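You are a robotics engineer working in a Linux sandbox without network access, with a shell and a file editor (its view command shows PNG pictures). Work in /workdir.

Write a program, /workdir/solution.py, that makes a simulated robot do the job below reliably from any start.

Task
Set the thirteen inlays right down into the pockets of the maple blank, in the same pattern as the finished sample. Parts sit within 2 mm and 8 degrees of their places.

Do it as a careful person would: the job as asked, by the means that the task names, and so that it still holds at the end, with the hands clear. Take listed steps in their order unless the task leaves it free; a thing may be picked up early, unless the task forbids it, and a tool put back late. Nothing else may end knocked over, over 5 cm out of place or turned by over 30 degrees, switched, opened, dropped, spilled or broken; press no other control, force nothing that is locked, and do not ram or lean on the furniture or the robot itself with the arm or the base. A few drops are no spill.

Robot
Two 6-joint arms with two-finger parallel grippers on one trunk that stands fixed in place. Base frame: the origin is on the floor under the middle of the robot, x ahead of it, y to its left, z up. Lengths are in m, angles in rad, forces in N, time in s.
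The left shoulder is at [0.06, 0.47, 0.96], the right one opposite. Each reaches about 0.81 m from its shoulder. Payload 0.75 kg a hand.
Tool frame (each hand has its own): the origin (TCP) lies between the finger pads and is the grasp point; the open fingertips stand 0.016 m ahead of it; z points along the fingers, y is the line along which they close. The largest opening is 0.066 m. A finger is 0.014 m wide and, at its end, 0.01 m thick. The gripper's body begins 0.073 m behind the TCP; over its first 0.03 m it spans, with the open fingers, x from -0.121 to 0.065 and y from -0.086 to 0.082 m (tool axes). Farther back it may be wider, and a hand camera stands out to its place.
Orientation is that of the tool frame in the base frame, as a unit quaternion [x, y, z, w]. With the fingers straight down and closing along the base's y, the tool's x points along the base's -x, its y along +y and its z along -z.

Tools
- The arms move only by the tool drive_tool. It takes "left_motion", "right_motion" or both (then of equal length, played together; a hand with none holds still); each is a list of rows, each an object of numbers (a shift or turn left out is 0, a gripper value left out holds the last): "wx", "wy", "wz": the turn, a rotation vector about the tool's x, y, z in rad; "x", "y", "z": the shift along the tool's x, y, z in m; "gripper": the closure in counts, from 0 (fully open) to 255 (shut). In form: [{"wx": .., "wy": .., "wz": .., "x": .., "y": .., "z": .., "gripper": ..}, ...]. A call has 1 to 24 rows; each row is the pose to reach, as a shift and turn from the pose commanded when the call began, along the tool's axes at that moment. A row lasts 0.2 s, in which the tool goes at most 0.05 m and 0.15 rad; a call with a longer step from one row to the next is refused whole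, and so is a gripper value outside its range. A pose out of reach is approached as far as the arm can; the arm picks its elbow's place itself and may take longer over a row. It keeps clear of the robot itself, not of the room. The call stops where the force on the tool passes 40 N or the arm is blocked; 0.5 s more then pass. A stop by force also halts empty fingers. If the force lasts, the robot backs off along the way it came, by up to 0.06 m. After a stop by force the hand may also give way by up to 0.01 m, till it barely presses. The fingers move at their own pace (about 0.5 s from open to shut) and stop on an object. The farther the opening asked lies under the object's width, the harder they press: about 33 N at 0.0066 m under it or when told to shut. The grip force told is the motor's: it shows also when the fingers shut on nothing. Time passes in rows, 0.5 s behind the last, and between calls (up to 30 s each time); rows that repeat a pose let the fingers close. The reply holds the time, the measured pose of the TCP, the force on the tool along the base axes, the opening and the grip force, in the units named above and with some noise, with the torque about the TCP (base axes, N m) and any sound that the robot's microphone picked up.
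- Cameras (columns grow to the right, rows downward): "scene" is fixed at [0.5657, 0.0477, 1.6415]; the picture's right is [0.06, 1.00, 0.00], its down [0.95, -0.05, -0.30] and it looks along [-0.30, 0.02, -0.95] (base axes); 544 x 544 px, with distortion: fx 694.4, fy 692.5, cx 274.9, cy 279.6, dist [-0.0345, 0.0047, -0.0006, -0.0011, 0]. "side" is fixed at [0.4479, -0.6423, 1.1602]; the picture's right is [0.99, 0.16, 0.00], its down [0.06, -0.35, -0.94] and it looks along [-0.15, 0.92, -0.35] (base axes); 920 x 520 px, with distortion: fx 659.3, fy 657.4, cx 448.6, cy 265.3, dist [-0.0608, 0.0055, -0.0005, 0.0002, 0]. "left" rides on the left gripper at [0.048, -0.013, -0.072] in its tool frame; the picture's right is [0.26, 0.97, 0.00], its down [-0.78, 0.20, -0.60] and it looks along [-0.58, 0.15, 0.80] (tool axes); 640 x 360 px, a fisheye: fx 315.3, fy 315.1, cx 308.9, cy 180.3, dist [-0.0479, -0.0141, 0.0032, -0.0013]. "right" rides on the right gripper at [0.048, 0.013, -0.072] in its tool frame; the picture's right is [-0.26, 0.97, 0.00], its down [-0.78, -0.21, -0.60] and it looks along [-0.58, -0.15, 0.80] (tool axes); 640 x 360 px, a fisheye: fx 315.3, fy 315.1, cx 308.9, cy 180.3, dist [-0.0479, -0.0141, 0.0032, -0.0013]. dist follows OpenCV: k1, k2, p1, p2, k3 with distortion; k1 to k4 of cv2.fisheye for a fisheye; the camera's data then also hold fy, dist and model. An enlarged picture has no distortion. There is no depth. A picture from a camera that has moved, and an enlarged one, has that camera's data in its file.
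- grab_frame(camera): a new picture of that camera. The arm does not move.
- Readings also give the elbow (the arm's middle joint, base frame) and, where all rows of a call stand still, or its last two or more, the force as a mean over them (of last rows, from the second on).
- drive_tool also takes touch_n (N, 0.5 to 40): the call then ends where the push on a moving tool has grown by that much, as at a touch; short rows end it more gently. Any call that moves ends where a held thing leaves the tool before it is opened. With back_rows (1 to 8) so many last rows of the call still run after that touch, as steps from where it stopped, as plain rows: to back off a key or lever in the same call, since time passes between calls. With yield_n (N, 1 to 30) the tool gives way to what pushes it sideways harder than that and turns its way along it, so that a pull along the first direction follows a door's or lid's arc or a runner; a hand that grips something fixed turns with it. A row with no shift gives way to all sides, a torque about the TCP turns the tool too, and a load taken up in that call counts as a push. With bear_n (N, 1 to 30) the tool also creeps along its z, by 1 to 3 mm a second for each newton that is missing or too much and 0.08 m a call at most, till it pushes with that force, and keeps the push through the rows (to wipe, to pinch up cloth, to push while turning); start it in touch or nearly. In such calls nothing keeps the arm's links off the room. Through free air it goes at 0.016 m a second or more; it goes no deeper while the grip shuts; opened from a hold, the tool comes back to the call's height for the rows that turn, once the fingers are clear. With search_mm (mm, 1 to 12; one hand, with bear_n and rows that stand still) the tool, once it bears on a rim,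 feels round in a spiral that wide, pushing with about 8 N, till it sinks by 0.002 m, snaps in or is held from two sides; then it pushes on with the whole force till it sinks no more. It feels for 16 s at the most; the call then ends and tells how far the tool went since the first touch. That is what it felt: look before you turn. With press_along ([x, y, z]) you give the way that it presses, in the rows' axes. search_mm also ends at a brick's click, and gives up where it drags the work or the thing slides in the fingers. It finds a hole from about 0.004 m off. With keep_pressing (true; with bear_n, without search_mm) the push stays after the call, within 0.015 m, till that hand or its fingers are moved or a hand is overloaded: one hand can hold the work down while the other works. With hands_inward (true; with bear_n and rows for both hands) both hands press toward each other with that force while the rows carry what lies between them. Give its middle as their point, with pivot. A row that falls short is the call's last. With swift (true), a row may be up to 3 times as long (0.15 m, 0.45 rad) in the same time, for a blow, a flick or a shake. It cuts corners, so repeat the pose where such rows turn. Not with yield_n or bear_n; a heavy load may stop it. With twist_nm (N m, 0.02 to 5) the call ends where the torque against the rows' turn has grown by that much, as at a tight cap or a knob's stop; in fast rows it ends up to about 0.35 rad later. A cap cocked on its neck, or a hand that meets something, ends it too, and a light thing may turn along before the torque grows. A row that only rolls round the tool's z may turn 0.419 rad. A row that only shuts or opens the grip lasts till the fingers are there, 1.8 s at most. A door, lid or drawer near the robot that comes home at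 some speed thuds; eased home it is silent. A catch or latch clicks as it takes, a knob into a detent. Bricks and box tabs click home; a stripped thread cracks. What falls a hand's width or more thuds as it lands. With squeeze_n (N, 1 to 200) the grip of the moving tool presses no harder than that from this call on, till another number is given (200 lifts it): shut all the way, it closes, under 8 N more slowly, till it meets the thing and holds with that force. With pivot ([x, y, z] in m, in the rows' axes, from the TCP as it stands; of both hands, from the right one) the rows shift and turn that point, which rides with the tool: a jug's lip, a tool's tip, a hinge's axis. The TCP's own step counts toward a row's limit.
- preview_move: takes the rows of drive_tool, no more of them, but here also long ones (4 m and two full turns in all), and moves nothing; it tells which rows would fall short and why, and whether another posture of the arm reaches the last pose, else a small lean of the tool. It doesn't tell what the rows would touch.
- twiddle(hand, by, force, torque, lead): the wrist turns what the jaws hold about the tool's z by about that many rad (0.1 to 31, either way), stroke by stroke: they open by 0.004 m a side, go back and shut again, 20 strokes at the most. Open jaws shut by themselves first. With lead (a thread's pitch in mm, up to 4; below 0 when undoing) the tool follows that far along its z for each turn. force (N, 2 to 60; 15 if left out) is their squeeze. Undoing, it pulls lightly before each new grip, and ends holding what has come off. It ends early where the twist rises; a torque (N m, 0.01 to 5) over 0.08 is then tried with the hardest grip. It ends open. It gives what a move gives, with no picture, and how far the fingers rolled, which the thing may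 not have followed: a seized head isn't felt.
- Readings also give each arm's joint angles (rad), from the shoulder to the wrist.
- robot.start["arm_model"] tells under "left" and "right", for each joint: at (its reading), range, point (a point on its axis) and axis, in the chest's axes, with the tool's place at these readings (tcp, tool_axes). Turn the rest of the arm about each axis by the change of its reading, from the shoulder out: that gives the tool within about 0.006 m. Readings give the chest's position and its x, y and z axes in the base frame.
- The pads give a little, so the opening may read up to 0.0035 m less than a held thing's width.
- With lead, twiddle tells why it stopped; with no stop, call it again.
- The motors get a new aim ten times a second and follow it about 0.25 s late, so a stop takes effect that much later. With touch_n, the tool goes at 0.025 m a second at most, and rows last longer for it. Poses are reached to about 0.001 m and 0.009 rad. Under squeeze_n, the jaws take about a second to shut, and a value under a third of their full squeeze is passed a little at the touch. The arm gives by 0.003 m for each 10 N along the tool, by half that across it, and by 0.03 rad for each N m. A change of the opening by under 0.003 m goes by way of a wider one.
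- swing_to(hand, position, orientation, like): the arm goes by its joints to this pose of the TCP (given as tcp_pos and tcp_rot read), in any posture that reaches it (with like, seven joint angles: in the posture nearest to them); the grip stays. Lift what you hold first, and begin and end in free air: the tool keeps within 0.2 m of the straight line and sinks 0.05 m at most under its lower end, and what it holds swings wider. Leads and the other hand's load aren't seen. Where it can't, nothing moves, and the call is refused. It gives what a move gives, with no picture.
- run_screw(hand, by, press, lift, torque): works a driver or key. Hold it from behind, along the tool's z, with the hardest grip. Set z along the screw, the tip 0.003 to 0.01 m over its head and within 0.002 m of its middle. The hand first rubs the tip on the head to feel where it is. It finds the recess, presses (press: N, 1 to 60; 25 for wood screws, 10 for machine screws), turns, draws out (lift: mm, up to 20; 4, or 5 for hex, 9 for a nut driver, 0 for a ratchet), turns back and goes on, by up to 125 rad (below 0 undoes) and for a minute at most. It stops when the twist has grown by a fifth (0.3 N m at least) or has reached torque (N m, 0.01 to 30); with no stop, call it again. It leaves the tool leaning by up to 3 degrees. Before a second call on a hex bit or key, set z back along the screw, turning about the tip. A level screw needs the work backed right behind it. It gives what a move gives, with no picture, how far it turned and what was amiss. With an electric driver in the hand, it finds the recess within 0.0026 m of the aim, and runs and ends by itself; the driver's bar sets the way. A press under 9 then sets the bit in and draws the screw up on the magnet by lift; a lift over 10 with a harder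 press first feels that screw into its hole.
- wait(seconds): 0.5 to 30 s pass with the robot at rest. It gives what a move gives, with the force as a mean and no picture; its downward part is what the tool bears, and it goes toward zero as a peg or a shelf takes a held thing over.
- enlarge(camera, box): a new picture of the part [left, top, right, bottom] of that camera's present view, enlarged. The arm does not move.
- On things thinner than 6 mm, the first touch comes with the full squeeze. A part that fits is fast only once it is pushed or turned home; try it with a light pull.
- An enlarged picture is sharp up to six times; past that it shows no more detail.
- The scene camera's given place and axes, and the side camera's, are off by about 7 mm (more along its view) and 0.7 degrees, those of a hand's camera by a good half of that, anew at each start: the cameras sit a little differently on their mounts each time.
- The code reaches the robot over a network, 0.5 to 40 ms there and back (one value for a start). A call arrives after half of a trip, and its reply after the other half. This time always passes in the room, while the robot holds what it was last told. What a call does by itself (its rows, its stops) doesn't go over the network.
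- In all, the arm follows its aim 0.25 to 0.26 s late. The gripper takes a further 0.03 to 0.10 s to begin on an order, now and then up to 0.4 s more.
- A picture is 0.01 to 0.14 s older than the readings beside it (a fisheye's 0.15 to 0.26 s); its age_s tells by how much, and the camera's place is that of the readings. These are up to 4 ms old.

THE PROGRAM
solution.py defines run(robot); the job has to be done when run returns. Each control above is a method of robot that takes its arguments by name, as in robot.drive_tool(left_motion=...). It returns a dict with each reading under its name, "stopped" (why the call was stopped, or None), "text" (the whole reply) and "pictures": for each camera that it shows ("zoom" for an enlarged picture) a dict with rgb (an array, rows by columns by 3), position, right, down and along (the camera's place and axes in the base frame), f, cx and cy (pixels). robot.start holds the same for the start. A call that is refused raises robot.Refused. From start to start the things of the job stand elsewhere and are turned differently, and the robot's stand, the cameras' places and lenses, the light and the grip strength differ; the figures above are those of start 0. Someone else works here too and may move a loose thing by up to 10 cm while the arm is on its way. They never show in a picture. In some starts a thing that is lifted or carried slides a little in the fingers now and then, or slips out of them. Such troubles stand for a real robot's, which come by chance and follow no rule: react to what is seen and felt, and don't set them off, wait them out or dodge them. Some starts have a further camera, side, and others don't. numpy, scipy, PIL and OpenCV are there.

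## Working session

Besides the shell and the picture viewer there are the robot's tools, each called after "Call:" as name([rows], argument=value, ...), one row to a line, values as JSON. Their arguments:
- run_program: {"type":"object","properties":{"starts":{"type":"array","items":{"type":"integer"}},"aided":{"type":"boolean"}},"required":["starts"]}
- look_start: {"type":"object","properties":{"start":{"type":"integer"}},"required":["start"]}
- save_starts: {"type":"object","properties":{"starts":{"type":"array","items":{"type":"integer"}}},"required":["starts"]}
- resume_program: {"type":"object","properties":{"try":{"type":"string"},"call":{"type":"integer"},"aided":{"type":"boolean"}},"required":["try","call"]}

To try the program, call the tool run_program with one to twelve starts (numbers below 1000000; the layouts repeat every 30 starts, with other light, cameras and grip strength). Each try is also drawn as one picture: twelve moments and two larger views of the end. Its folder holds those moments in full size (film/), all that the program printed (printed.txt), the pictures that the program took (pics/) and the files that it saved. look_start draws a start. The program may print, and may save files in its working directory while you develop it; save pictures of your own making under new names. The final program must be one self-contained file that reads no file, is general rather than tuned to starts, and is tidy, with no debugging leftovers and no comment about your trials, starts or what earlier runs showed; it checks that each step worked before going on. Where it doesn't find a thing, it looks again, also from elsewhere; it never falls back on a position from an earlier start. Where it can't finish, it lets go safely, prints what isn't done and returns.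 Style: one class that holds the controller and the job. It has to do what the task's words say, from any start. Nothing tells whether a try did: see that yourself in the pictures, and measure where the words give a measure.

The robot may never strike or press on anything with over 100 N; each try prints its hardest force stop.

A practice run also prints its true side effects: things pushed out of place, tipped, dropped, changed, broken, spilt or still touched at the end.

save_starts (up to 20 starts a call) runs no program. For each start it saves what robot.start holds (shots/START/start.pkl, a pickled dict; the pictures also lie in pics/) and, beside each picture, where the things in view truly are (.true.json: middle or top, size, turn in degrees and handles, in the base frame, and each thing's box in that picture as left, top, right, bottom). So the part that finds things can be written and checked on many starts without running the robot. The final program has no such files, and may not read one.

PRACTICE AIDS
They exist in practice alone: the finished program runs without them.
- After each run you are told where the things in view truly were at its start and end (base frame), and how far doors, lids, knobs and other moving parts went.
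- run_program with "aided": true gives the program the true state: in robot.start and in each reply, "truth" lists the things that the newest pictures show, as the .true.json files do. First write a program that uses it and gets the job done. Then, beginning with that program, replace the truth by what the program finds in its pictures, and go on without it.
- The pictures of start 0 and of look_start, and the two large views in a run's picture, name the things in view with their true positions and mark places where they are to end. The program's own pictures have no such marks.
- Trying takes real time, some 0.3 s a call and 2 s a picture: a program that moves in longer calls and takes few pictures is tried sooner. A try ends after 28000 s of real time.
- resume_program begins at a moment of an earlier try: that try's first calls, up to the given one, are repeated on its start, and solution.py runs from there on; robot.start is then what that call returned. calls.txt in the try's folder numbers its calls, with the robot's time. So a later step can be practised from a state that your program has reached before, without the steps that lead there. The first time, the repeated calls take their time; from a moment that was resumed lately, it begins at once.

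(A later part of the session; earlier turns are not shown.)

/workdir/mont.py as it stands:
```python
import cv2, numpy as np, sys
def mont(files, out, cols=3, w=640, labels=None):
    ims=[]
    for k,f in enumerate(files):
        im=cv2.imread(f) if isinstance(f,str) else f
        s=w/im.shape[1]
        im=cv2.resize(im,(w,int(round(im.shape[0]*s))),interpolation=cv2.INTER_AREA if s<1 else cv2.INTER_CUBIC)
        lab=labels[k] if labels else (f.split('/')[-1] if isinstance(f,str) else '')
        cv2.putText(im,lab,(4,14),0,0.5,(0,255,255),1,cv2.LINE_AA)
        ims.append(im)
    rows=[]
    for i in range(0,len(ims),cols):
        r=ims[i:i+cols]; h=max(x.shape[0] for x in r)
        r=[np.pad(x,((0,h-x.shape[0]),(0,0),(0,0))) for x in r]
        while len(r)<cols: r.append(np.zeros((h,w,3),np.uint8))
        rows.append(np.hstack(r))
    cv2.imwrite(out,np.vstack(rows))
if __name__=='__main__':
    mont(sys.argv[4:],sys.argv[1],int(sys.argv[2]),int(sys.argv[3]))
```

```bash
cd /workdir && sed -n 480,1022p src/m_job.py | head -c 29000
```

```text
        x, y, z = carry(inverse(self.blank), inlay.pose[:3, 3])
        on_blank = abs(y) < 188 * MM and abs(x) < (28.5 * MM if z < -35 * MM else 21 * MM)
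        return on_blank == (floor > BOARD_HEIGHT)

    def note_inlays(self, picture, near=None, radius=np.inf):
        """Finds the loose inlays in a picture, or those near a point, and brings the list of them up to date."""
        def ground(pixel):
            place, downhill = self.ground(picture, pixel)
            far = place is not None and near is not None and np.linalg.norm((place - near)[:2]) > radius
            return None if far else place, downhill

        found = find_inlays(picture, sorted({self.kind(k) for k in range(len(POCKETS))}), ground)
        found = [inlay for inlay in found if self.rest_on_floor(inlay, picture.at[:3, 3])
                 and not any(alike(inlay, phantom) for phantom in self.phantoms)]
        self.loose = found + [old for old in self.loose if all(apart(old, new) > 12 * MM for new in found)]
        return found

    def forget(self, inlay):
        self.loose = [other for other in self.loose if other is not inlay]

    def candidates(self, kind):
        """The likeliest loose inlays of a kind and the empty pockets for them, both from right to left."""
        pockets = [k for k in range(len(POCKETS)) if k not in self.done and self.kind(k) == kind]
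        inlays = sorted((inlay for inlay in self.loose if kind_of(inlay) == kind), key=lambda inlay: -inlay.support)
        return sorted(inlays[:len(pockets)], key=lambda inlay: inlay.pose[1, 3]), pockets

    def lacking(self):
        """The kinds of which fewer loose inlays are known than there are empty pockets."""
        lists = {kind: self.candidates(kind) for kind in map(self.kind, self.open_pockets())}
        return {kind for kind, (inlays, pockets) in lists.items() if len(inlays) < len(pockets)}

    def survey(self, overview):
        """Lists the loose inlays anew; where the overview shows too few, those seen before are kept in mind."""
        former, self.loose = self.loose, []
        self.note_inlays(overview)
        lacking = self.lacking()
        for old in former:
            if kind_of(old) in lacking and not any(alike(old, new) for new in self.loose):
                old.support = 0.4
                self.loose.append(old)

    def search(self):
        """Looks the bench over with the hands, from another side each time, till no inlay is lacking."""
        self.searches += 1
        if self.searches % 2 == 0:
            self.phantoms = []
        swing = (0, 1.2, -1.2, 0.6)[self.searches % 4]
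        for y, xs in ((0.15, (-0.15, -0.04, 0.06)), (0, (0.06, -0.04, -0.15)), (-0.15, (-0.15, -0.04, 0.06))):
            for x in xs:
                if self.lacking():
                    target = carry(self.bench, [x, y, TABLE - BLANK_HEIGHT])
                    self.note_inlays(self.view(target, 0.22, 0.3, heading=swing - 5 * y, lean=0)[1])

    # ------------------------------------------------------------ planning

    def rate(self, maps, arm, hands, widths, extra, ceilings=np.inf):
        """A cost for each hand pose, with the fingers opening by extra from a width; infinite from its ceiling on."""
        tilts, eye = slant(hands), hands[:, 2, :3] @ unit(arm.mount[:3, 3])
        costs = 0.7 * tilts ** 2 + 3 * hands[:, 2, 1] ** 2 + 2 * np.maximum(0.6 - eye, 0) ** 2
        costs[(tilts > 64 * DEG) | (costs >= ceilings)] = np.inf
        if np.isfinite(costs).any():
            costs[np.isfinite(costs)] += self.effort(arm, hands[np.isfinite(costs)])
        costs[costs >= ceilings] = np.inf
        for width in np.unique(widths[np.isfinite(costs)]):
            chosen = np.flatnonzero(np.isfinite(costs) & (widths == width))
            for part in np.array_split(chosen, 1 + len(chosen) // 200):
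                costs[part] += crowding(maps, hands[part], width, width + extra)
        return costs

    def deliveries(self, maps, arm, shape, grasps, goals, known=None):
        """For each grasp, the cheapest way to one of the goals, or the known one: its cost and the inlay's pose."""
        count = len(grasps.hands)
        best = known or Record(costs=np.full(count, np.inf), poses=np.zeros((count, 4, 4)), goals=np.full(count, None))
        spins, ks = (grid.ravel() for grid in np.meshgrid(range(len(SYMMETRIES[shape])), range(count), indexing='ij'))
        for goal in sorted((goal for goal in goals if np.isfinite(goal.cost)), key=lambda goal: goal.cost):
            upright = goal.at @ SYMMETRIES[shape][spins]
            for tip in goal.tips:
                poses = tipped(shape, upright, (upright @ grasps.hands[ks])[:, :3, 1], tip) if tip else upright
                toll = goal.cost + 4 * tip ** 2
                costs = toll + self.rate(maps, arm, shift(0, 0, 1 * MM) @ poses @ grasps.hands[ks], grasps.widths[ks],
                                         2.5 * MM, best.costs[ks] - toll)
                rows = costs.reshape(-1, count).argmin(0) * count + np.arange(count)
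                better = costs[rows] < best.costs
                best.costs[better], best.poses[better], best.goals[better] = costs[rows][better], poses[rows][better], goal
        return best

    def best_pick(self, maps, shape, at, onward):
        """The cheapest way to take up an inlay that lies so, given each arm's deliveries."""
        grasps, best = GRASPS[shape], Record(cost=np.inf)
        for side, ways in onward.items():
            arm, tolls = self.arms[side], ways.costs + grasps.costs + 0.1 * self.arms[side].parked
            spins, ks = (grid.ravel() for grid in np.meshgrid(range(len(SYMMETRIES[shape])), np.flatnonzero(tolls < best.cost)))
            for roll in np.array([0, 12, -12, 22, -22]) * DEG if len(ks) else ():
                hands, extra = at @ SYMMETRIES[shape][spins] @ grasps.hands[ks] @ about('x', roll), 18 * roll ** 2
                costs = tolls[ks] + extra + self.rate(maps, arm, hands, grasps.widths[ks], 8 * MM, best.cost - tolls[ks] - extra)
                row = costs.argmin()
                if costs[row] < best.cost:
                    k = ks[row]
                    best = Record(cost=costs[row], arm=arm, hand=hands[row], spin=SYMMETRIES[shape][spins[row]],
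                                  grasp=grasps.hands[k], width=grasps.widths[k], goal=ways.goals[k], end=ways.poses[k].copy())
        return best

    def resting_places(self, maps, shape, lying=None):
        """Goals where an inlay can be set down with room round it: flat, or lying as in that pose."""
        x, y = np.meshgrid(np.arange(-0.17, -0.05, 0.005), np.arange(-0.2, 0.2, 0.005))
        places = carry(self.bench, np.c_[x.ravel(), y.ravel(), np.zeros(x.size)])
        cells = tuple(np.round((places[:, :2] - MAP_CORNER) / MM).astype(int).T)
        board, table = (ndimage.distance_transform_edt(np.abs(maps[0] - level) < 0.1 * MM)[cells] * MM
                        for level in (BOARD_HEIGHT - 1 * MM, TABLE))
        merits = np.minimum(np.maximum(board, table), 30 * MM) - 6 * MM * (table > 0) - 0.06 * np.abs(places[:, 1])
        spots = []
        for k in np.argsort(-merits)[:400]:
            if len(spots) < 3 and all(np.linalg.norm((places[k] - spot)[:2]) > 0.05 for spot in spots):
                spots.append(places[k])
        if lying is None:
            most = min(TOPPLING[shape] - 14 * DEG, 28 * DEG)
            attitude, yaws, tips = pose(), np.arange(0, 360 / len(SPINS[shape]), 20), most * np.array([0, 0.5, -0.5, 1, -1])
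        else:
            attitude, yaws, tips = pose(lying[:3, :3]), np.arange(0, 360, 30), [0]
        return [Record(at=laid(shape, shift(spot) @ about('z', yaw * DEG) @ attitude, self.floor_at(spot)), tips=tips,
                       cost=0.0, pocket=None) for spot in spots for yaw in yaws]

    def seat_goals(self, pocket):
        """Goals in a pocket: upright or, at a cost, a little tilted, which lets the arm reach farther."""
        shape, entries = POCKETS[pocket][0], [(np.zeros(3), 0.0)]
        for axis, sign in ((0, 1), (0, -1), (1, -1)):
            entries += [(SEATS[pocket][axis, :3] * sign * angle, 0.8 + 40 * angle ** 2)
                        for angle in np.array([5, 9, 12, 16]) * DEG
                        if OUTLINES[shape][:, 1 - axis].max() * np.sin(angle) < 2.4 * MM]
        return [Record(at=self.seat(pocket) @ in_pocket(shape, tilt), tilt=tilt, tips=[0], cost=cost, pocket=pocket)
                for tilt, cost in entries]

    def plan(self, inlay, pocket):
        """How to take an inlay up, and where to: to its pocket, or first to a place where it can be taken anew."""
        shape, maps, goals, onward = inlay.shape, self.room(inlay), self.seat_goals(pocket), {}
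        on_side = inlay.resting and abs(inlay.pose[2, 2]) < 0.5
        for enough, lying in ((2.5, None), (7 if on_side else np.inf, inlay.pose), (np.inf, None)):
            onward = {side: self.deliveries(maps, arm, shape, GRASPS[shape], goals, onward.get(side))
                      for side, arm in self.arms.items()}
            best = self.best_pick(maps, shape, inlay.pose, onward)
            if best.cost <= enough:
                return best
            goals = self.resting_places(maps, shape, lying)
            for goal in goals:
                goal.cost = 1.2 + self.best_pick(maps, shape, goal.at, onward).cost

    def order_pockets(self):
        """Settles which of each two neighbouring pockets is filled first, so that the fingers have the most room."""
        def cost(pocket, filled):
            shape, maps = POCKETS[pocket][0], self.room(filled=filled)
            return min(50, *((self.deliveries(maps, arm, shape, GRASPS[shape], self.seat_goals(pocket)).costs
                              + GRASPS[shape].costs).min() for arm in self.arms.values()))

        orders = {True: (0.0, [])}
        for pocket in range(len(POCKETS)):
            options = {later: [(total + cost(pocket, filled), earlier + [filled])
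                               for first, (total, earlier) in orders.items()
                               for filled in [[pocket - 1] * (not first) + [pocket + 1] * later]]
                       for later in (False, True)[:len(POCKETS) - pocket]}
            orders = {later: min(ways) for later, ways in options.items()}
        self.earlier = orders[False][1]

    def next_task(self):
        """A pocket whose turn it is, an inlay for it and a plan; awkward inlays wait till there is more room."""
        pockets, best = self.open_pockets(), Record(cost=np.inf)
        tolls = {k: self.failures[k] + 10 * len(set(self.earlier[k]) & set(pockets)) for k in pockets}
        for pocket in sorted(pockets, key=tolls.get):
            inlays, alternatives = self.candidates(self.kind(pocket))
            if len(inlays) == len(alternatives) and self.failures[pocket] < 2:
                inlays = [inlays[alternatives.index(pocket)]]
            for inlay in inlays if best.cost > tolls[pocket] + 4 else ():
                plan = self.plan(inlay, pocket)
                if plan.cost + tolls[pocket] < best.cost:
                    best = Record(cost=plan.cost + tolls[pocket], pocket=pocket, inlay=inlay, plan=plan)
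        return best if np.isfinite(best.cost) else None

    def open_pockets(self):
        return [k for k in range(len(POCKETS)) if k not in self.done and self.failures[k] < MOST_FAILURES]

    # ------------------------------------------------------------ handling an inlay

    def inspect(self, inlay, plan, attempt):
        """Looks closely at a loose inlay, from several sides till two sightings agree, and returns it as found anew."""
        heading, sightings = np.arctan2(-plan.hand[1, 0], -plan.hand[0, 0]), [inlay]
        for count, swing in enumerate(np.roll([0, 0.8, -0.8, 1.5, -1.5], -int(attempt))[:4]):
            place = sightings[-1].pose[:3, 3]
            _, picture = self.view(place, 0.135, 0.1, [plan.arm], heading + swing)
            found = [other for other in self.note_inlays(picture, place, 0.035) if kind_of(other) == kind_of(inlay)]
            if found:
                sightings.append(min(found, key=lambda other: apart(other, inlay) - 0.05 * other.support))
                if any(unlike(inlay.shape, old.pose, sightings[-1].pose) < 12 * DEG for old in sightings[:-1]):
                    sightings[1:] = sightings[-1:]
                    break
            elif count and len(sightings) == 1:
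                self.phantoms.append(inlay)
                self.forget(inlay)
                raise Mishap(f'the {name(inlay)} is not where it was seen')
        best = max(sightings[1:], key=lambda other: other.merit / other.count)
        self.loose = [best] + [other for other in self.loose if other is not inlay and apart(other, best) > 12 * MM]
        return best

    def track(self, arm, inlay, reach):
        """Looks at the inlay that the hand is about to take, and corrects its pose."""
        picture = self.look(arm, inlay.pose[:3, 3], 0.06)
        slack = in_frame(scatter([0.4 * reach, 0.4 * reach, 0], [0, 0, 1.5 * DEG]), inlay.pose[:3, :3])
        fit = refit_inlay(picture, inlay, inlay.pose, inlay.variance + slack, reach)
        if fit.support < 0.5:
            raise Mishap(f'the {name(inlay)} is not under the hand')
        inlay.pose, inlay.variance = fit.pose, fit.variance

    def pick(self, inlay, plan):
        """Comes down over an inlay by sight, grips it and lifts it."""
        arm, relative = plan.arm, inverse(inlay.pose) @ plan.hand
        opening = self.widest_opening(self.room(inlay), plan.hand, plan.width, np.array([8, 11, 14]) * MM)
        self.travel(arm, backed_off(plan.hand, 16 * MM), opening=opening)
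        self.track(arm, inlay, 6 * MM)
        self.settle(arm, backed_off(inlay.pose @ relative, 9 * MM), 2 * MM)
        for _ in range(3):
            self.settle(arm, inlay.pose @ relative, 1.6 * MM, 0.8 * MM)
            self.track(arm, inlay, 3 * MM)
            miss = gap(inlay.pose @ relative, self.hand(arm))
            if np.linalg.norm(miss[:2]) < 2.2 * MM and abs(miss[2]) < 1.2 * MM:
                break
        self.set_fingers(arm, 0, squeeze_n=SQUEEZE)
        if abs(arm.opening + PAD_GIVE - plan.width) > 2.2 * MM:
            self.set_fingers(arm, max(opening, arm.opening + 6 * MM))
            raise Mishap(f'the fingers did not close on the {name(inlay)} as they should')
        in_pads = twist(inverse(self.hand(arm)) @ inlay.pose @ plan.spin @ plan.grasp) * [1, 0, 1, 0, 1, 0]
        at = untwist(in_pads) @ inverse(plan.grasp)
        arm.held = Record(colour=inlay.colour, shape=inlay.shape, width=plan.width, at=at, gripped=at,
                          first=at)
        self.forget(inlay)
        self.withdraw(arm, 12 * MM)

    def refit_held(self, arm, picture):
        """Measures how the inlay sits in the fingers, where it may have slid or turned; returns whether it is seen."""
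        held, hand = arm.held, self.hand(arm)
        variance = in_frame(scatter([1 * MM, 0.2 * MM, 1 * MM], [0.7 * DEG, 1.5 * DEG, 1.5 * DEG]), held.gripped[:3, :3])

        def worth(fit):
            return fit.merit - 0.9 * fit.count * np.linalg.norm(gap(hand @ held.gripped, fit.pose)[3:])

        fit = refit_inlay(picture, held, hand @ held.gripped, variance, 0)
        if fit.support < 0.7 or np.linalg.norm(gap(hand @ held.gripped, fit.pose)[:3]) > 1.2 * MM:
            sight = unit((held.at[:3, 3] - arm.mount[:3, 3]) * [1, 0, 1])
            guesses = [hand @ moved(held.gripped, np.r_[sight * ahead * MM, 0, angle * DEG, 0])
                       for ahead in (0, 4, -4) for angle in (0, 10, -10, 22, -22)]
            slid = max((refit_inlay(picture, held, guess, 9 * variance, 7 * MM) for guess in guesses),
                       key=worth)
            if worth(slid) > worth(fit) + 0.1 * fit.count and slid.support > 0.6:
                fit, held.gripped = slid, inverse(hand) @ slid.pose
        if fit.support > 0.45:
            held.at = inverse(hand) @ fit.pose
        return fit.support > 0.45

    def best_delivery(self, arm, goals):
        """The cheapest way to bring the inlay, as it sits in the fingers now, to one of the goals."""
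        held = arm.held
        grasp = Record(hands=inverse(held.at)[None], widths=np.array([held.width]))
        ways = self.deliveries(self.room(), arm, held.shape, grasp, goals)
        return Record(cost=ways.costs[0], end=ways.poses[0], goal=ways.goals[0])

    def let_go(self, arm):
        """Opens the fingers as far as there is room, and lifts the hand off."""
        width, arm.held = max(arm.held.width, arm.opening), None
        self.set_fingers(arm, self.widest_opening(self.room(), self.hand(arm), width, np.array([3, 5, 8, 12]) * MM))
        self.withdraw(arm, 14 * MM)

    def set_down(self, arm, end=None):
        """Sets the held inlay down in that pose, or else wherever that is easy."""
        held = arm.held
        if end is None:
            way = self.best_delivery(arm, self.resting_places(self.room(), held.shape))
            end = way.end
            if np.isinf(way.cost):
                spot = self.resting_places(self.room(), held.shape)[0].at[:3, 3]
                end = leaning(spot, -np.arctan2(SHOULDERS[arm.side][1], spot[0]), 0.3) @ held.at
                end = laid(held.shape, end, self.floor_at(spot) + 3 * MM)
        floor, hand = lowest(held.shape, end), end @ inverse(held.at)
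        self.travel(arm, shift(0, 0, 18 * MM) @ hand)
        self.refit_held(arm, self.look(arm, carry(self.hand(arm), held.at[:3, 3]), 0.06))
        hand = laid(held.shape, hand @ held.at, floor) @ inverse(held.at)
        self.settle(arm, shift(0, 0, 4 * MM) @ hand, 2 * MM)
        self.follow(arm, self.line(arm, shift(0, 0, -1 * MM) @ hand, 2 * MM), free=False)
        self.let_go(arm)
        self.loose.append(Record(colour=held.colour, shape=held.shape, pose=end, support=1.0, resting=False))
        return self.loose[-1]

    def off_seat(self, arm, pocket):
        """How far the held inlay's lower face is from the pocket's floor."""
        return foot(self.hand(arm) @ arm.held.at) - foot(self.seat(pocket))

    def sight_pocket(self, arm, pocket, reach, clear=True):
        """Measures the blank and, if it is clear of that, the held inlay; returns how far it is from its seat."""
        held = arm.held
        picture = self.look(arm, carry(self.hand(arm), held.at[:3, 3]) - self.off_seat(arm, pocket) / 2, 0.125)
        if clear and not self.refit_held(arm, picture):
            raise Mishap(f'the {name(held)} is not seen in the fingers')
        block(picture, [(SOLIDS[held.shape], self.hand(arm) @ held.at)])
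        self.require_blank(arm, picture, pocket, reach)
        return self.off_seat(arm, pocket)

    def require_blank(self, arm, picture, pocket, reach):
        if not any(self.fit_blank(arm, picture, pocket, span) for span in (reach, 3 * reach)):
            raise Mishap('the blank is not where it was')

    def choose_hook(self, arm, way, tried):
        """The corner to enter by: one toward the arm, for which the hand has room, and not one that has just failed."""
        held, goal = arm.held, way.goal
        seat, grip = self.seat(goal.pocket), inverse(goal.at) @ way.end @ inverse(held.at)
        away = outward(arm.side, seat) @ seat[:3, :3]
        hooks = HOOKS[held.shape] + [Record(tilt=goal.tilt, down=np.zeros(3), pull=np.zeros(3), cost=2)]
        poses = np.vstack([way_in(held.shape, hook, goal.tilt, 0, [1, 6, 13]) for hook in hooks])
        costs = self.rate(self.room(), arm, seat @ shift(2 * MM * UP) @ poses @ grip, np.full(len(poses), held.width), 0)
        costs = [0.5 * min(cost, 50) + hook.cost + 0.6 * (hook.down + unit(hook.pull)) @ away + (hook.pull @ away > 0)
                 + 0.7 * sum(hook.down @ other.down > 0.9 for other in tried)
                 for hook, cost in zip(hooks, costs.reshape(-1, 3).max(1))]
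        return hooks[np.argmin(costs)]

    def enter(self, arm, way, hook, aim):
        """Holds the inlay over its pocket by sight, and leads it in with a little twisting of the wrist."""
        held, pocket = arm.held, way.goal.pocket
        poses = way_in(held.shape, hook, way.goal.tilt, aim @ self.seat(pocket)[:3, :3]) @ inverse(way.goal.at) @ way.end
        hands = self.seat(pocket) @ poses @ inverse(held.at)
        for _ in range(3):
            self.follow(arm, self.line(arm, backed_off(hands[0], 3 * MM))[:-1] + self.run_up(arm, hands[0]))
            self.sight_pocket(arm, pocket, 4 * MM)
            hands = self.seat(pocket) @ poses @ inverse(held.at)
            if np.linalg.norm(gap(hands[0], self.hand(arm))[:3]) < 3.5 * MM:
                break
        path, rows = np.array([self.posture(arm, hand) for hand in hands]), np.arange(len(hands))
        descent = path[7] - path[1]
        run_up = np.sign(descent) * np.maximum(0.01 - np.abs(descent), 0) * [1, 0, 1, 0, 0, 0]
        path -= np.outer(np.interp(rows, [1, 4.5], [1, 0]), run_up)
        path[:, 5] += np.interp(rows, [6, 7, 19, 21], [0, 2.5, 2.5, 0]) * DEG * np.where(rows % 4 < 2, 1, -1)
        self.follow(arm, path, free=False)
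        self.doubt_blank(1 * MM, 0.3 * DEG)

    def press(self, arm, hand, depths, sway):
        """Presses down from a pose by these depths in turn, while the waist sways and the wrist twists; then eases off."""
        away = outward(arm.side, hand)
        radius, path = (hand[:3, 3] - SHOULDERS[arm.side]) @ away, []
        for k, depth in enumerate(depths):
            joints = self.posture(arm, shift(-depth * UP - SLIDE * max(depth, 0) * away) @ hand)
            size = np.clip(min(k, len(depths) - 2 - k) / 2, 0, 1)
            joints[0] += size * sway / radius * np.sin(k * np.pi / 3)
            joints[5] += size * 3 * DEG * (1 if k % 4 < 2 else -1)
            path.append(joints)
        self.follow(arm, path, free=False)
        self.send(arm, [self.posture(arm, shift(0, 0, -2 * MM) @ self.hand(arm)) - SAG] * 2)
        arm.direction = np.zeros(6)
        self.doubt_blank(1 * MM, 0.3 * DEG)

    def insert(self, arm, pocket, end):
        """Brings the held inlay into its pocket and lets it go there; each miss corrects the aim of the next try."""
        held, aim, tried = arm.held, -1.5 * MM * outward(arm.side, end), []
        self.travel(arm, shift(0, 0, POCKET_DEPTH + 14 * MM) @ end @ inverse(held.at))
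        for _ in range(MOST_TRIES):
            self.sight_pocket(arm, pocket, 5 * MM)
            way = self.best_delivery(arm, self.seat_goals(pocket))
            if way.cost > 12 or np.linalg.norm(gap(held.first, held.at)[3:]) > 14 * DEG:
                raise Mishap(f'the {name(held)} sits badly in the fingers')
            if np.linalg.norm(gap(self.hand(arm) @ held.at, way.end)[3:]) > 0.5:
                self.travel(arm, shift(0, 0, POCKET_DEPTH + 14 * MM) @ way.end @ inverse(held.at))
            tried.append(self.choose_hook(arm, way, tried))
            last, deep = inverse(self.seat(pocket)) @ way.end, 2.3 * MM + 0.6 * (foot(way.end) - foot(self.seat(pocket)))[2]
            self.enter(arm, way, tried[-1], aim)
            off = self.sight_pocket(arm, pocket, 4 * MM, clear=False)
            if deep < off[2] < POCKET_DEPTH and np.linalg.norm(off[:2]) < 2.3 * MM:
                self.press(arm, shift(0, 0, 2 * MM) @ self.seat(pocket) @ last @ inverse(held.at),
                           np.linspace(2, 7, 20) * MM, 1.8 * MM)
                off, deep = self.sight_pocket(arm, pocket, 4 * MM, clear=False), deep + 0.7 * MM
            if off[2] < deep and np.linalg.norm(off[:2]) < 3 * MM:
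                return self.let_go(arm)
            aim = aim - 0.35 * off * [1, 1, 0]
            aim *= min(1, 3.5 * MM / np.linalg.norm(aim))
            self.withdraw(arm, 15 * MM)
        raise Mishap(f'the {name(held)} does not go into its pocket')

    # ------------------------------------------------------------ checking the work

    def judge(self, picture, pocket):
        """How the right inlay sits in a pocket, by a picture in which the blank has been fitted."""
        seat, (colour, shape), bodies = self.seat(pocket), self.kind(pocket), picture.bodies
        picture.bodies = [(solid, at) for solid, at in bodies if np.linalg.norm(at[:3, 3] - seat[:3, 3]) > 5 * MM]
        picture.bodies += [(SOLIDS[POCKETS[k][0]], self.seat(k)) for k in self.done - {pocket}]
        variance = scatter([0.5 * MM, 0.5 * MM, 3 * MM], [5 * DEG, 5 * DEG, 2 * DEG])
        fit = refit_inlay(picture, Record(colour=colour, shape=shape), seat, variance, 3 * MM, BLANK_HEIGHT + 1 * MM)
        picture.bodies, off = bodies, gap(seat, fit.pose)
        if fit.support < 0.5 or fit.coloured < 0.5 or np.linalg.norm(off[:2]) > 2.5 * MM or off[2] > 6 * MM:
            return OUT
        flush = off[2] < 1.5 * MM and np.linalg.norm(off[:2]) < 1 * MM and np.linalg.norm(off[3:]) < 5 * DEG
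        return HOME if flush else PROUD

    def check(self, pockets, arm=None, heading=None):
        """Looks at neighbouring pockets, from where that arm is or else from this heading, and judges each."""
        middle = pockets[len(pockets) // 2]
        if arm:
            self.withdraw(arm, 12 * MM, opening=40 * MM)
            picture = self.look(arm, self.seat(middle)[:3, 3], 0.11)
        else:
            arm, picture = self.view(self.seat(middle)[:3, 3], 0.135, 0.12, heading=heading, lean=25 * DEG)
        block(picture, [(SOLIDS[POCKETS[k][0]], self.seat(k)) for k in pockets if k not in self.done])
        self.require_blank(arm, picture, middle, 4 * MM)
        return [self.judge(picture, k) for k in pockets]

    def press_home(self, pocket):
        """Presses on an inlay that stands proud of its pocket, with the shut fingertips; returns the arm."""
        top = carry(self.seat(pocket), THICKNESS / 2 * UP)
        hands = np.array([leaning(top, heading, lean) @ shift(-PAD_HALF_WIDTH * np.sign(lean), 0, 0)
                          for heading, lean in zip(HEADINGS, LEANS)])
        maps = self.room(filled=[])
        costs = {side: self.rate(maps, arm, hands, np.zeros(len(hands)), 0) + 0.2 * arm.parked + 0.1 * HEADINGS ** 2
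                 for side, arm in self.arms.items()}
        arm = self.arms[min(costs, key=lambda side: costs[side].min())]
        if np.isinf(costs[arm.side].min()):
            raise Mishap('no hand can press there')
        relative = inverse(self.blank) @ hands[costs[arm.side].argmin()]
        self.travel(arm, shift(0, 0, 16 * MM) @ self.blank @ relative, opening=0, squeeze_n=SQUEEZE)
        self.fit_blank(arm, self.look(arm, top, 0.14), pocket, 5 * MM)
        hand = shift(0, 0, 3 * MM) @ self.blank @ relative
        self.settle(arm, shift(0, 0, 5 * MM) @ hand, 1.5 * MM)
        self.press(arm, hand, np.linspace(-3, 8, 18) * MM, 0)
        self.withdraw(arm, 14 * MM)
        return arm

    def confirm(self, pocket, verdict):
        """Looks again and presses, as need be, till an inlay is right down; otherwise it counts as loose again."""
        self.done.discard(pocket)
        for heading in (0, 0.7, -0.7):
            if verdict == PROUD:
                verdict, = self.check([pocket], self.press_home(pocket))
            if verdict != HOME:
                verdict, = self.check([pocket], heading=heading)
            if verdict == HOME:
                return self.done.add(pocket)
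            if verdict == OUT and heading:
                break
        colour, shape = self.kind(pocket)
        self.loose.append(Record(colour=colour, shape=shape, pose=shift(0, 0, 3 * MM) @ self.seat(pocket), support=0.4,
                                 resting=False))
        raise Mishap(f'the {colour} {shape} does not sit in its pocket')

    def review(self):
        """Looks over all the inlays that have been set, and sees to those that are no longer right down."""
        for group in ((0, 1, 2), (3, 4, 5), (6,), (7, 8, 9), (10, 11, 12)):
            pockets = [k for k in group if k in self.done and k not in self.reviewed]
            for pocket, verdict in zip(pockets, self.check(pockets, heading=0) if pockets else ()):
                if verdict != HOME:
                    self.failures[pocket] += 1
                    self.confirm(pocket, verdict)
                self.reviewed.add(pocket)

    # ------------------------------------------------------------ the whole job

    def fill(self, pocket, inlay, plan):
        """Takes an inlay to its pocket, by way of a resting place where it has to be gripped anew."""
        for _ in range(4):
            inlay = self.inspect(inlay, plan, self.failures[pocket])
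            plan = self.plan(inlay, pocket)
            if np.isinf(plan.cost):
                raise Mishap(f'the {name(inlay)} cannot be reached')
            self.pick(inlay, plan)
            if plan.goal.pocket is not None:
                self.reviewed.clear()
                self.insert(plan.arm, pocket, plan.end)
                return self.confirm(pocket, *self.check([pocket], plan.arm))
     
```

```bash
cd /workdir && sed -n 480,1022p src/m_job.py | tail -c +29001; cat exp/devhead.py; cat mk.sh lg.sh
```

```text
       inlay = self.set_down(plan.arm, plan.end)
        raise Mishap(f'the {name(inlay)} cannot be turned the right way')

    def free_hands(self):
        """Lifts the hands clear, and sets down what they still hold."""
        for arm in self.arms.values():
            if arm.held and arm.opening < 3 * MM:
                arm.held = None
            if not arm.parked and arm.command is not None:
                self.withdraw(arm, 20 * MM)
            if arm.held:
                self.set_down(arm)

    def prepare(self):
        """Finds the blank, measures the arms against it, and reads the pattern."""
        self.find_blank()
        for arm in self.arms.values():
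            self.calibrate(arm)
        if np.linalg.norm(gap(self.bench, self.blank)[:2]) < 25 * MM:
            self.bench = self.blank
        overview = self.learn_pattern()
        self.order_pockets()
        self.survey(overview)

    def advance(self):
        """Does the next step of the job; returns whether there was one."""
        if self.troubled:
            self.free_hands()
            if self.earlier:
                self.survey(self.overview())
            self.troubled = False
        if not self.earlier:
            self.prepare()
        if self.lacking() and not self.searches:
            self.search()
        task = self.next_task()
        if task:
            self.failures[task.pocket] += 1
            self.fill(task.pocket, task.inlay, task.plan)
            self.failures[task.pocket] -= 1
        elif self.open_pockets() and self.searches < MOST_SEARCHES:
            self.search()
        elif self.done - self.reviewed:
            self.review()
        else:
            return False
        return True

    def note(self, trouble):
        print(f'Looking again: {trouble}.')

    def run(self):
        mishaps = 0
        while mishaps < (MOST_MISHAPS if self.earlier else 4):
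            try:
                if not self.advance():
                    break
            except Mishap as trouble:
                self.note(trouble)
                mishaps, self.troubled = mishaps + 1, True
        self.leave()

    def leave(self):
        """Takes the hands away and tells how far the job has got."""
        for step in (self.free_hands, self.free_hands, self.park_both):
            try:
                step()
            except Mishap as trouble:
                self.note(trouble)
        missing = [f'{self.colours[k] or "the"} {POCKETS[k][0]} (pocket {k + 1} from the right)'
                   for k in range(len(POCKETS)) if k not in self.done]
        print('Not set: ' + ', '.join(missing) if missing else 'All thirteen inlays are set.')


def run(robot):
    InlaySetter(robot).run()
# ======================================================================= development hooks
import pickle, time, functools, traceback, os
np.set_printoptions(precision=4,suppress=True,linewidth=200)
def show(six): return '[%s |%s]'%(' '.join('%.1f'%x for x in six[:3]*1000),' '.join('%.1f'%x for x in six[3:]/DEG))
def mm(v): return '(%s)'%' '.join('%.1f'%x for x in np.asarray(v)*1000)
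CALLS=open('calls.pkl','wb'); LOG=open('log.txt','w'); G=Record(n=0,clock=0,calls=0,job=None,pic=None,reply=None)
def say(*a): print('%4d %5.0f'%(G.calls,G.clock),*a,file=LOG,flush=True)
def overlay(p,f,good=(0,255,0)):
    if not hasattr(p,'im') or not hasattr(f,'edges'): return
    for q,h in zip(project(p,carry(f.at,f.edges.points)),f.hits):
        if np.abs(q).max()<5000: cv2.circle(p.im,tuple(np.round(q*16).astype(int)),12,good if h>0.4 else (255,0,255),-1,cv2.LINE_AA,4)
    cv2.imwrite('v%03d.jpg'%p.n,p.im)
def keep(p,**more):
    G.n+=1; p.n=G.n; G.pic=p; j=G.job
    pickle.dump(dict(rgb=cv2.imencode('.png',p.rgb)[1],f=p.f,centre=p.centre,at=p.at,blank=j.blank,board=j.board,bench=j.bench,sample=j.sample,done=set(j.done),call=G.calls,**more),open('k%03d.pkl'%p.n,'wb'))
    p.im=np.clip(255*(p.rgb[:,:,::-1]/255.)**0.7,0,255).astype(np.uint8); cv2.imwrite('v%03d.jpg'%p.n,p.im)
def tilt_of(T): return np.degrees(np.arccos(min(1,abs(T[2,2]))))
def told(x): return '%s %s %s t%.0f y%.0f s%.2f'%(x.colour,x.shape,mm(x.pose[:3,3]),tilt_of(x.pose),np.degrees(np.arctan2(x.pose[1,0],x.pose[0,0])),x.support)
class Spy:
    def __init__(s,robot): s.r=robot; s.start=robot.start; s.Refused=robot.Refused
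    def __getattr__(s,name):
        def call(**k):
            r=getattr(s.r,name)(**k); G.calls+=1; G.clock=r.get('clock',G.clock); G.reply=r
            for side,arm in G.job.arms.items() if G.job else ():
                if side+'_joint angles' in r and (side+'_motion' in k or k.get('camera')==side or k.get('hand')==side):
                    import sys; fr=sys._getframe(1); names=[]
                    while fr and len(names)<4:
                        if fr.f_code.co_name not in ('new','send','follow','<genexpr>'): names.append(fr.f_code.co_name)
                        fr=fr.f_back
                    q=np.array(r[side+'_joint angles'])[[0,1,3,4,5,6]]*JOINT_SIGNS[side]
                    pickle.dump(dict(n=G.calls,t=G.clock,name=name,who=names,side=side,q=q,F=r[side+'_ft_force'],T=r[side+'_ft_torque'],o=r[side+'_opening'],rows=k.get(side+'_motion'),cmd0=arm.command,hand=moved(hand_at(side,q+G.job.state[arm.zeros]),G.job.state[arm.flex]),stopped=r.get('stopped')),CALLS); CALLS.flush()
            if r.get('stopped') or 'search_mm' in k:
                say('  !',name,r.get('stopped'),[l for l in r['text'].split('\n') if not l.startswith(('left','right','chest','clock','stopped'))])
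            elif name=='drive_tool':
                x=[l for l in r['text'].split('\n') if l.strip() and not l.startswith(('left','right','chest','clock','stopped'))]
                if x: say('  ~',x)
            return r
        return call
def after(owner,name):
    def deco(hook):
        old=owner[name] if isinstance(owner,dict) else getattr(owner,name)
        def new(*a,**k):
            out=old(*a,**k); hook(out,*a,**k); return out
        owner.__setitem__(name,new) if isinstance(owner,dict) else setattr(owner,name,new)
    return deco
J=InlaySetter
@after(J,'look')
def _(p,s,arm,target,width): keep(p,arm={k:v for k,v in vars(arm).items() if k!='lens'})
@after(J,'overview')
def _(p,s): keep(p,arm={}); say('overview pic',p.n,'cast',p.cast)
@after(globals(),'fit_pose')
def _(f,p,*a,**k): G.fit=f; G.fits=getattr(G,'fits',[])[-4:]+[f]
@after(globals(),'refit_inlay')
def _(f,p,inlay,guess,*a,**k): f.guess=guess; G.refits=getattr(G,'refits',[])[-20:]+[f]
@after(J,'find_own_fingertips')
def _(ok,s,arm): overlay(G.pic,G.fit); say('fingertips',arm.side,ok,'%.2f'%G.fit.support,show(gap(CAMERA_MOUNTS[arm.side],arm.mount)))
@after(J,'learn')
def _(o,s,arm,spot,surprise,information): G.surprise=surprise
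@after(J,'fit_blank')
def _(ok,s,arm,p,pocket,*a,**k): G.fit=G.fit if len(G.fits)<5 else max(G.fits,key=lambda f:f.evidence); overlay(p,G.fit,(255,255,0)); say('   blank pic',p.n,pocket,ok,'s%.2f n%d'%(G.fit.support,G.fit.count),show(G.surprise) if ok else '')
_fb=J.fit_blank
def fit_blank(*a,**k): G.fits=[]; return _fb(*a,**k)
J.fit_blank=fit_blank
@after(J,'calibrate')
def _(o,s,arm): say('calibrated',arm.side,'cast',s.casts[arm.side],s.state[arm.zeros]/DEG,'blank',s.state[24:])
@after(J,'read_sample')
def _(o,s,p): say('sample',p.n,''.join((c or '?')[0] for c in s.colours),None if s.sample is None else twist(s.sample)[[0,1,5]])
@after(J,'note_inlays')
def _(found,s,p,*a):
    for f in found: overlay(p,f); say('   found pic',p.n,told(f))
@after(J,'plan')
def _(p,s,inlay,pocket):
    say('plan',pocket,told(inlay),'cost %.1f'%p.cost,*((p.arm.side,'w%.0f'%(p.width*1e3),'slant %.0f>%.0f'%(slant(p.hand)/DEG,slant(p.end@p.grasp)/DEG),'roll %.0f'%np.degrees(np.arcsin(p.hand[2,1])),'seat' if p.goal.pocket is not None else 'rest %s t%.0f'%(mm(p.end[:3,3]),tilt_of(p.end))) if np.isfinite(p.cost) else ()))
_track=J.track
def track(s,arm,inlay,reach):
    try: _track(s,arm,inlay,reach)
    finally: f=G.refits[-1]; overlay(G.pic,f); say('   track pic',G.pic.n,'s%.2f c%.2f n%d'%(f.support,f.coloured,f.count),show(gap(f.guess,f.pose)),'z %.1f'%(f.pose[2,3]*1e3))
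J.track=track
@after(J,'set_fingers')
def _(o,s,arm,opening,**k): say('   fingers %.1f -> %.1f'%(opening*1e3,arm.opening*1e3),'hand',mm(s.hand(arm)[:3,3]))
_held=J.refit_held
def refit_held(s,arm,p):
    before=arm.held.at; G.refits=[]; ok=_held(s,arm,p); H=s.hand(arm)@arm.held.at
    f=min(G.refits,key=lambda f:np.abs(f.pose-H).max()); overlay(p,f)
    say('   held pic',p.n,ok,'s%.2f c%.2f n%d'%(f.support,f.coloured,f.count),'first' if f is G.refits[0] else 'SLID(%.2f)'%G.refits[0].support,show(gap(before,arm.held.at)),'o%.1f'%(arm.opening*1e3)); return ok
J.refit_held=refit_held
@after(J,'sight_pocket')
def _(off,s,arm,pocket,reach,clear=True): say('  off' if clear else '  RESULT',mm(off if clear else G.R@off),'tilt %.1f'%tilt_of(s.hand(arm)@arm.held.at),'q',arm.joints.round(2))
@after(J,'judge')
def _(ok,s,p,pocket): f=G.refits[-1]; overlay(p,f); say('  '+['HOME','PROUD','OUT'][ok],pocket,'pic',p.n,'s%.2f c%.2f n%d'%(f.support,f.coloured,f.count),show(gap(f.guess,f.pose)))
@after(J,'press_home')
def _(arm,s,pocket): say('  PRESSED',pocket,arm.side,'sl%.0f'%(slant(s.hand(arm))/DEG))
@after(J,'enter')
def _(o,s,arm,way,hook,aim):
    seat=s.seat(way.goal.pocket); out=outward(arm.side,seat); o=out@seat[:3,:3]; G.R=np.array([out,np.cross(UP,out),UP])
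    say('  ENTER',arm.held.shape,way.goal.pocket,arm.side,'sl%.0f'%(slant(s.hand(arm))/DEG),'tilt%.0f'%(np.linalg.norm(hook.tilt)/DEG),'wend%.0f'%(np.linalg.norm(way.goal.tilt)/DEG),'down%.0f pull%.0f'%tuple(np.degrees(np.arccos(-unit(v)@o)) for v in (hook.down,hook.pull)),'aim',mm(G.R@aim),'F',(G.R@G.reply[arm.side+'_ft_force']).round(0))
@after(J,'press')
def _(o,s,arm,hand,depths,sway): say('  PRESS sway%.1f'%(sway*1e3))
@after(J,'order_pockets')
def _(o,s): say('order',s.earlier)
@after(J,'assume_blank')
def _(o,s,at): say('assume blank',twist(at)[[0,1,5]])
@after(J,'survey')
def _(o,s,p): say('survey',len(s.loose),'lacking',s.lacking())
@after(J,'search')
def _(o,s): say('SEARCHED',len(s.loose),'lacking',s.lacking())
def note(s,trouble): say('MISHAP',trouble); print('M%d'%G.calls,trouble)
J.note=note
def run(robot):
    G.job=J(Spy(robot)); t0=time.process_time()
    try: G.job.run()
    except Exception: say(traceback.format_exc()); raise
    say('END cpu %.0f'%(time.process_time()-t0))
#!/bin/bash
cd /workdir; (for f in src/*.py; do cat $f; echo; echo; done; [ -n "$1" ] && cat exp/devhead.py "$@") > solution.py
#!/bin/bash
# lg.sh RUN START FROM TO : compact log between calls
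awk -v a=${3:-0} -v b=${4:-99999} '$1+0>=a && $1+0<=b' /workdir/runs/$(printf %03d $1)_start$2/log.txt | sed -e 's/ drive_tool stopped in row . (.* hand): it sank.*measured one/ SANK/' -e "s/'the [a-z]* tool went since the first touch: //" -e 's/ q \[.*//' -e 's/  */ /g' | cut -c1-200
```

```bash
cd /workdir && cat t21.py; cat dev.py | head -60; ls runs | tail -30; grep -h -E "^ *[0-9]+ +[0-9]+ +(HOME|PROUD|OUT)" runs/021_*/log.txt | wc -l
```

```text
from dev import *
import re
class R: start=pickle.load(open('/workdir/shots/0/start.pkl','rb'))
def replay(run,n,pocket,old=True):
    p,a,d=kpic(run,n); j=InlaySetter(R); j.colours='red black teal purple black red teal red black purple teal black red'.split()
    j.state[24:]=twist(d['blank'])[[0,1,5]]; j.done=set(d['done']); arm=j.arms[a.side]
    arm.mount=shift(3.8e-3*old,0,0)@a.mount; H=[p.at@inverse(arm.mount)]; j.hand=lambda arm:H[0]
    def learn(arm,spot,surprise,info): H[0]=spot@inverse(untwist(surprise))@inverse(spot)@H[0]
    j.learn=learn; block(p,fingers(H[0],a.opening)); seat=j.seat(pocket); block(p,[(SOLIDS[POCKETS[pocket][0]],seat)])
    ok=any(j.fit_blank(arm,p,pocket,r) for r in (4e-3,12e-3))
    p.bodies=[(s,at) for s,at in p.bodies if np.linalg.norm(at[:3,3]-seat[:3,3])>5e-3]+[(SOLIDS[POCKETS[k][0]],j.seat(k)) for k in j.done-{pocket}]
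    return j,p
if __name__=='__main__':
  ims=[]
  for run in sorted(glob.glob('runs/01[457]_*')):
    for l in open(run+'/log.txt'):
        m=re.search(r'(SITS|NOT SITTING) (\d+) pic (\d+)',l)
        if not m: continue
        k,n=int(m[2]),int(m[3]); j,p=replay(run[5:],n,k); seat=j.seat(k); c,s=j.kind(k); I=Record(colour=c,shape=s); B=BLANK_HEIGHT+1e-3
        A=refit_inlay(p,I,seat,scatter([.3e-3,.3e-3,.4e-3],[1*DEG,1*DEG,1.5*DEG]),0,B)
        F=refit_inlay(p,I,seat,scatter([.5e-3,.5e-3,3e-3],[5*DEG,5*DEG,2*DEG]),3e-3,B)
        print(run[5:],n,s[:3],m[1][0],'A s%.2f c%.2f'%(A.support,A.coloured),show(gap(seat,A.pose))[:22],'F s%.2f'%F.support,show(gap(seat,F.pose)),'d%.2f'%((F.merit-A.merit)/max(A.count,1)))
        if m[1][0]=='N':
            u=pixels(p,seat[:3,3]).astype(int); h=int(p.f*0.022/carry(inverse(p.at),seat[:3,3])[2]); ims.append(cv2.resize(draw(p,[A],gain=1.3)[max(u[1]-h,0):u[1]+h,max(u[0]-h,0):u[0]+h],(330,330)))
  ims+=[ims[0]*0]*(-len(ims)%4); cv2.imwrite('/tmp/m.png',cv2.vconcat([cv2.hconcat(ims[i:i+4]) for i in range(0,len(ims),4)]))
import glob, json, pickle, time, sys
for f in sorted(glob.glob('/workdir/src/*.py')): exec(compile(open(f).read(),f,'exec'))
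np.set_printoptions(precision=4,suppress=True,linewidth=200)
from mont import mont
def load(png):
    d=json.load(open(png[:-4]+'.json'))
    d={k:(np.array(v) if isinstance(v,list) else v) for k,v in d.items()}
    d['rgb']=cv2.imread(png)[:,:,::-1].copy()
    return d
def draw(pic,fits,scale=1,gain=1.0):
    im=np.clip(pic.rgb[:,:,::-1].astype(np.float32)*gain,0,255).astype(np.uint8)
    if scale!=1: im=cv2.resize(im,None,fx=scale,fy=scale,interpolation=cv2.INTER_CUBIC)
    for f in fits:
        if f is None or not hasattr(f,'edges'): continue
        for p,h in zip(project(pic,carry(f.at,f.edges.points)),f.hits):
            if np.abs(p).max()<5000: cv2.circle(im,tuple(np.round(((p+0.5)*scale-0.5)*16).astype(int)),14,(0,255,0) if h>0.4 else (255,0,255),-1,cv2.LINE_AA,4)
    return im
def show(six): return '[%s |%s]'%(' '.join('%6.2f'%x for x in six[:3]*1000),' '.join('%6.2f'%x for x in six[3:]/DEG))
def kpic(run,n):
    d=pickle.load(open(glob.glob(f'/workdir/runs/{run:03d}_*' if isinstance(run,int) else f'/workdir/runs/{run}')[0]+f'/k{n:03d}.pkl','rb'))
    p=developed(cv2.imdecode(d['rgb'],1),d['f'],d['centre'],d['at']); p.n=n
    return p,Record(**d['arm']),d
018_start17
018_start47
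019_start31
019_start33
019_start38
019_start45
020_start122
020_start123
020_start124
020_start126
020_start127
020_start128
020_start130
020_start134
020_start135
020_start140
020_start144
020_start147
021_start153
021_start154
021_start156
021_start157
021_start158
021_start160
021_start164
021_start165
021_start170
021_start172
021_start174
021_start177
331
```

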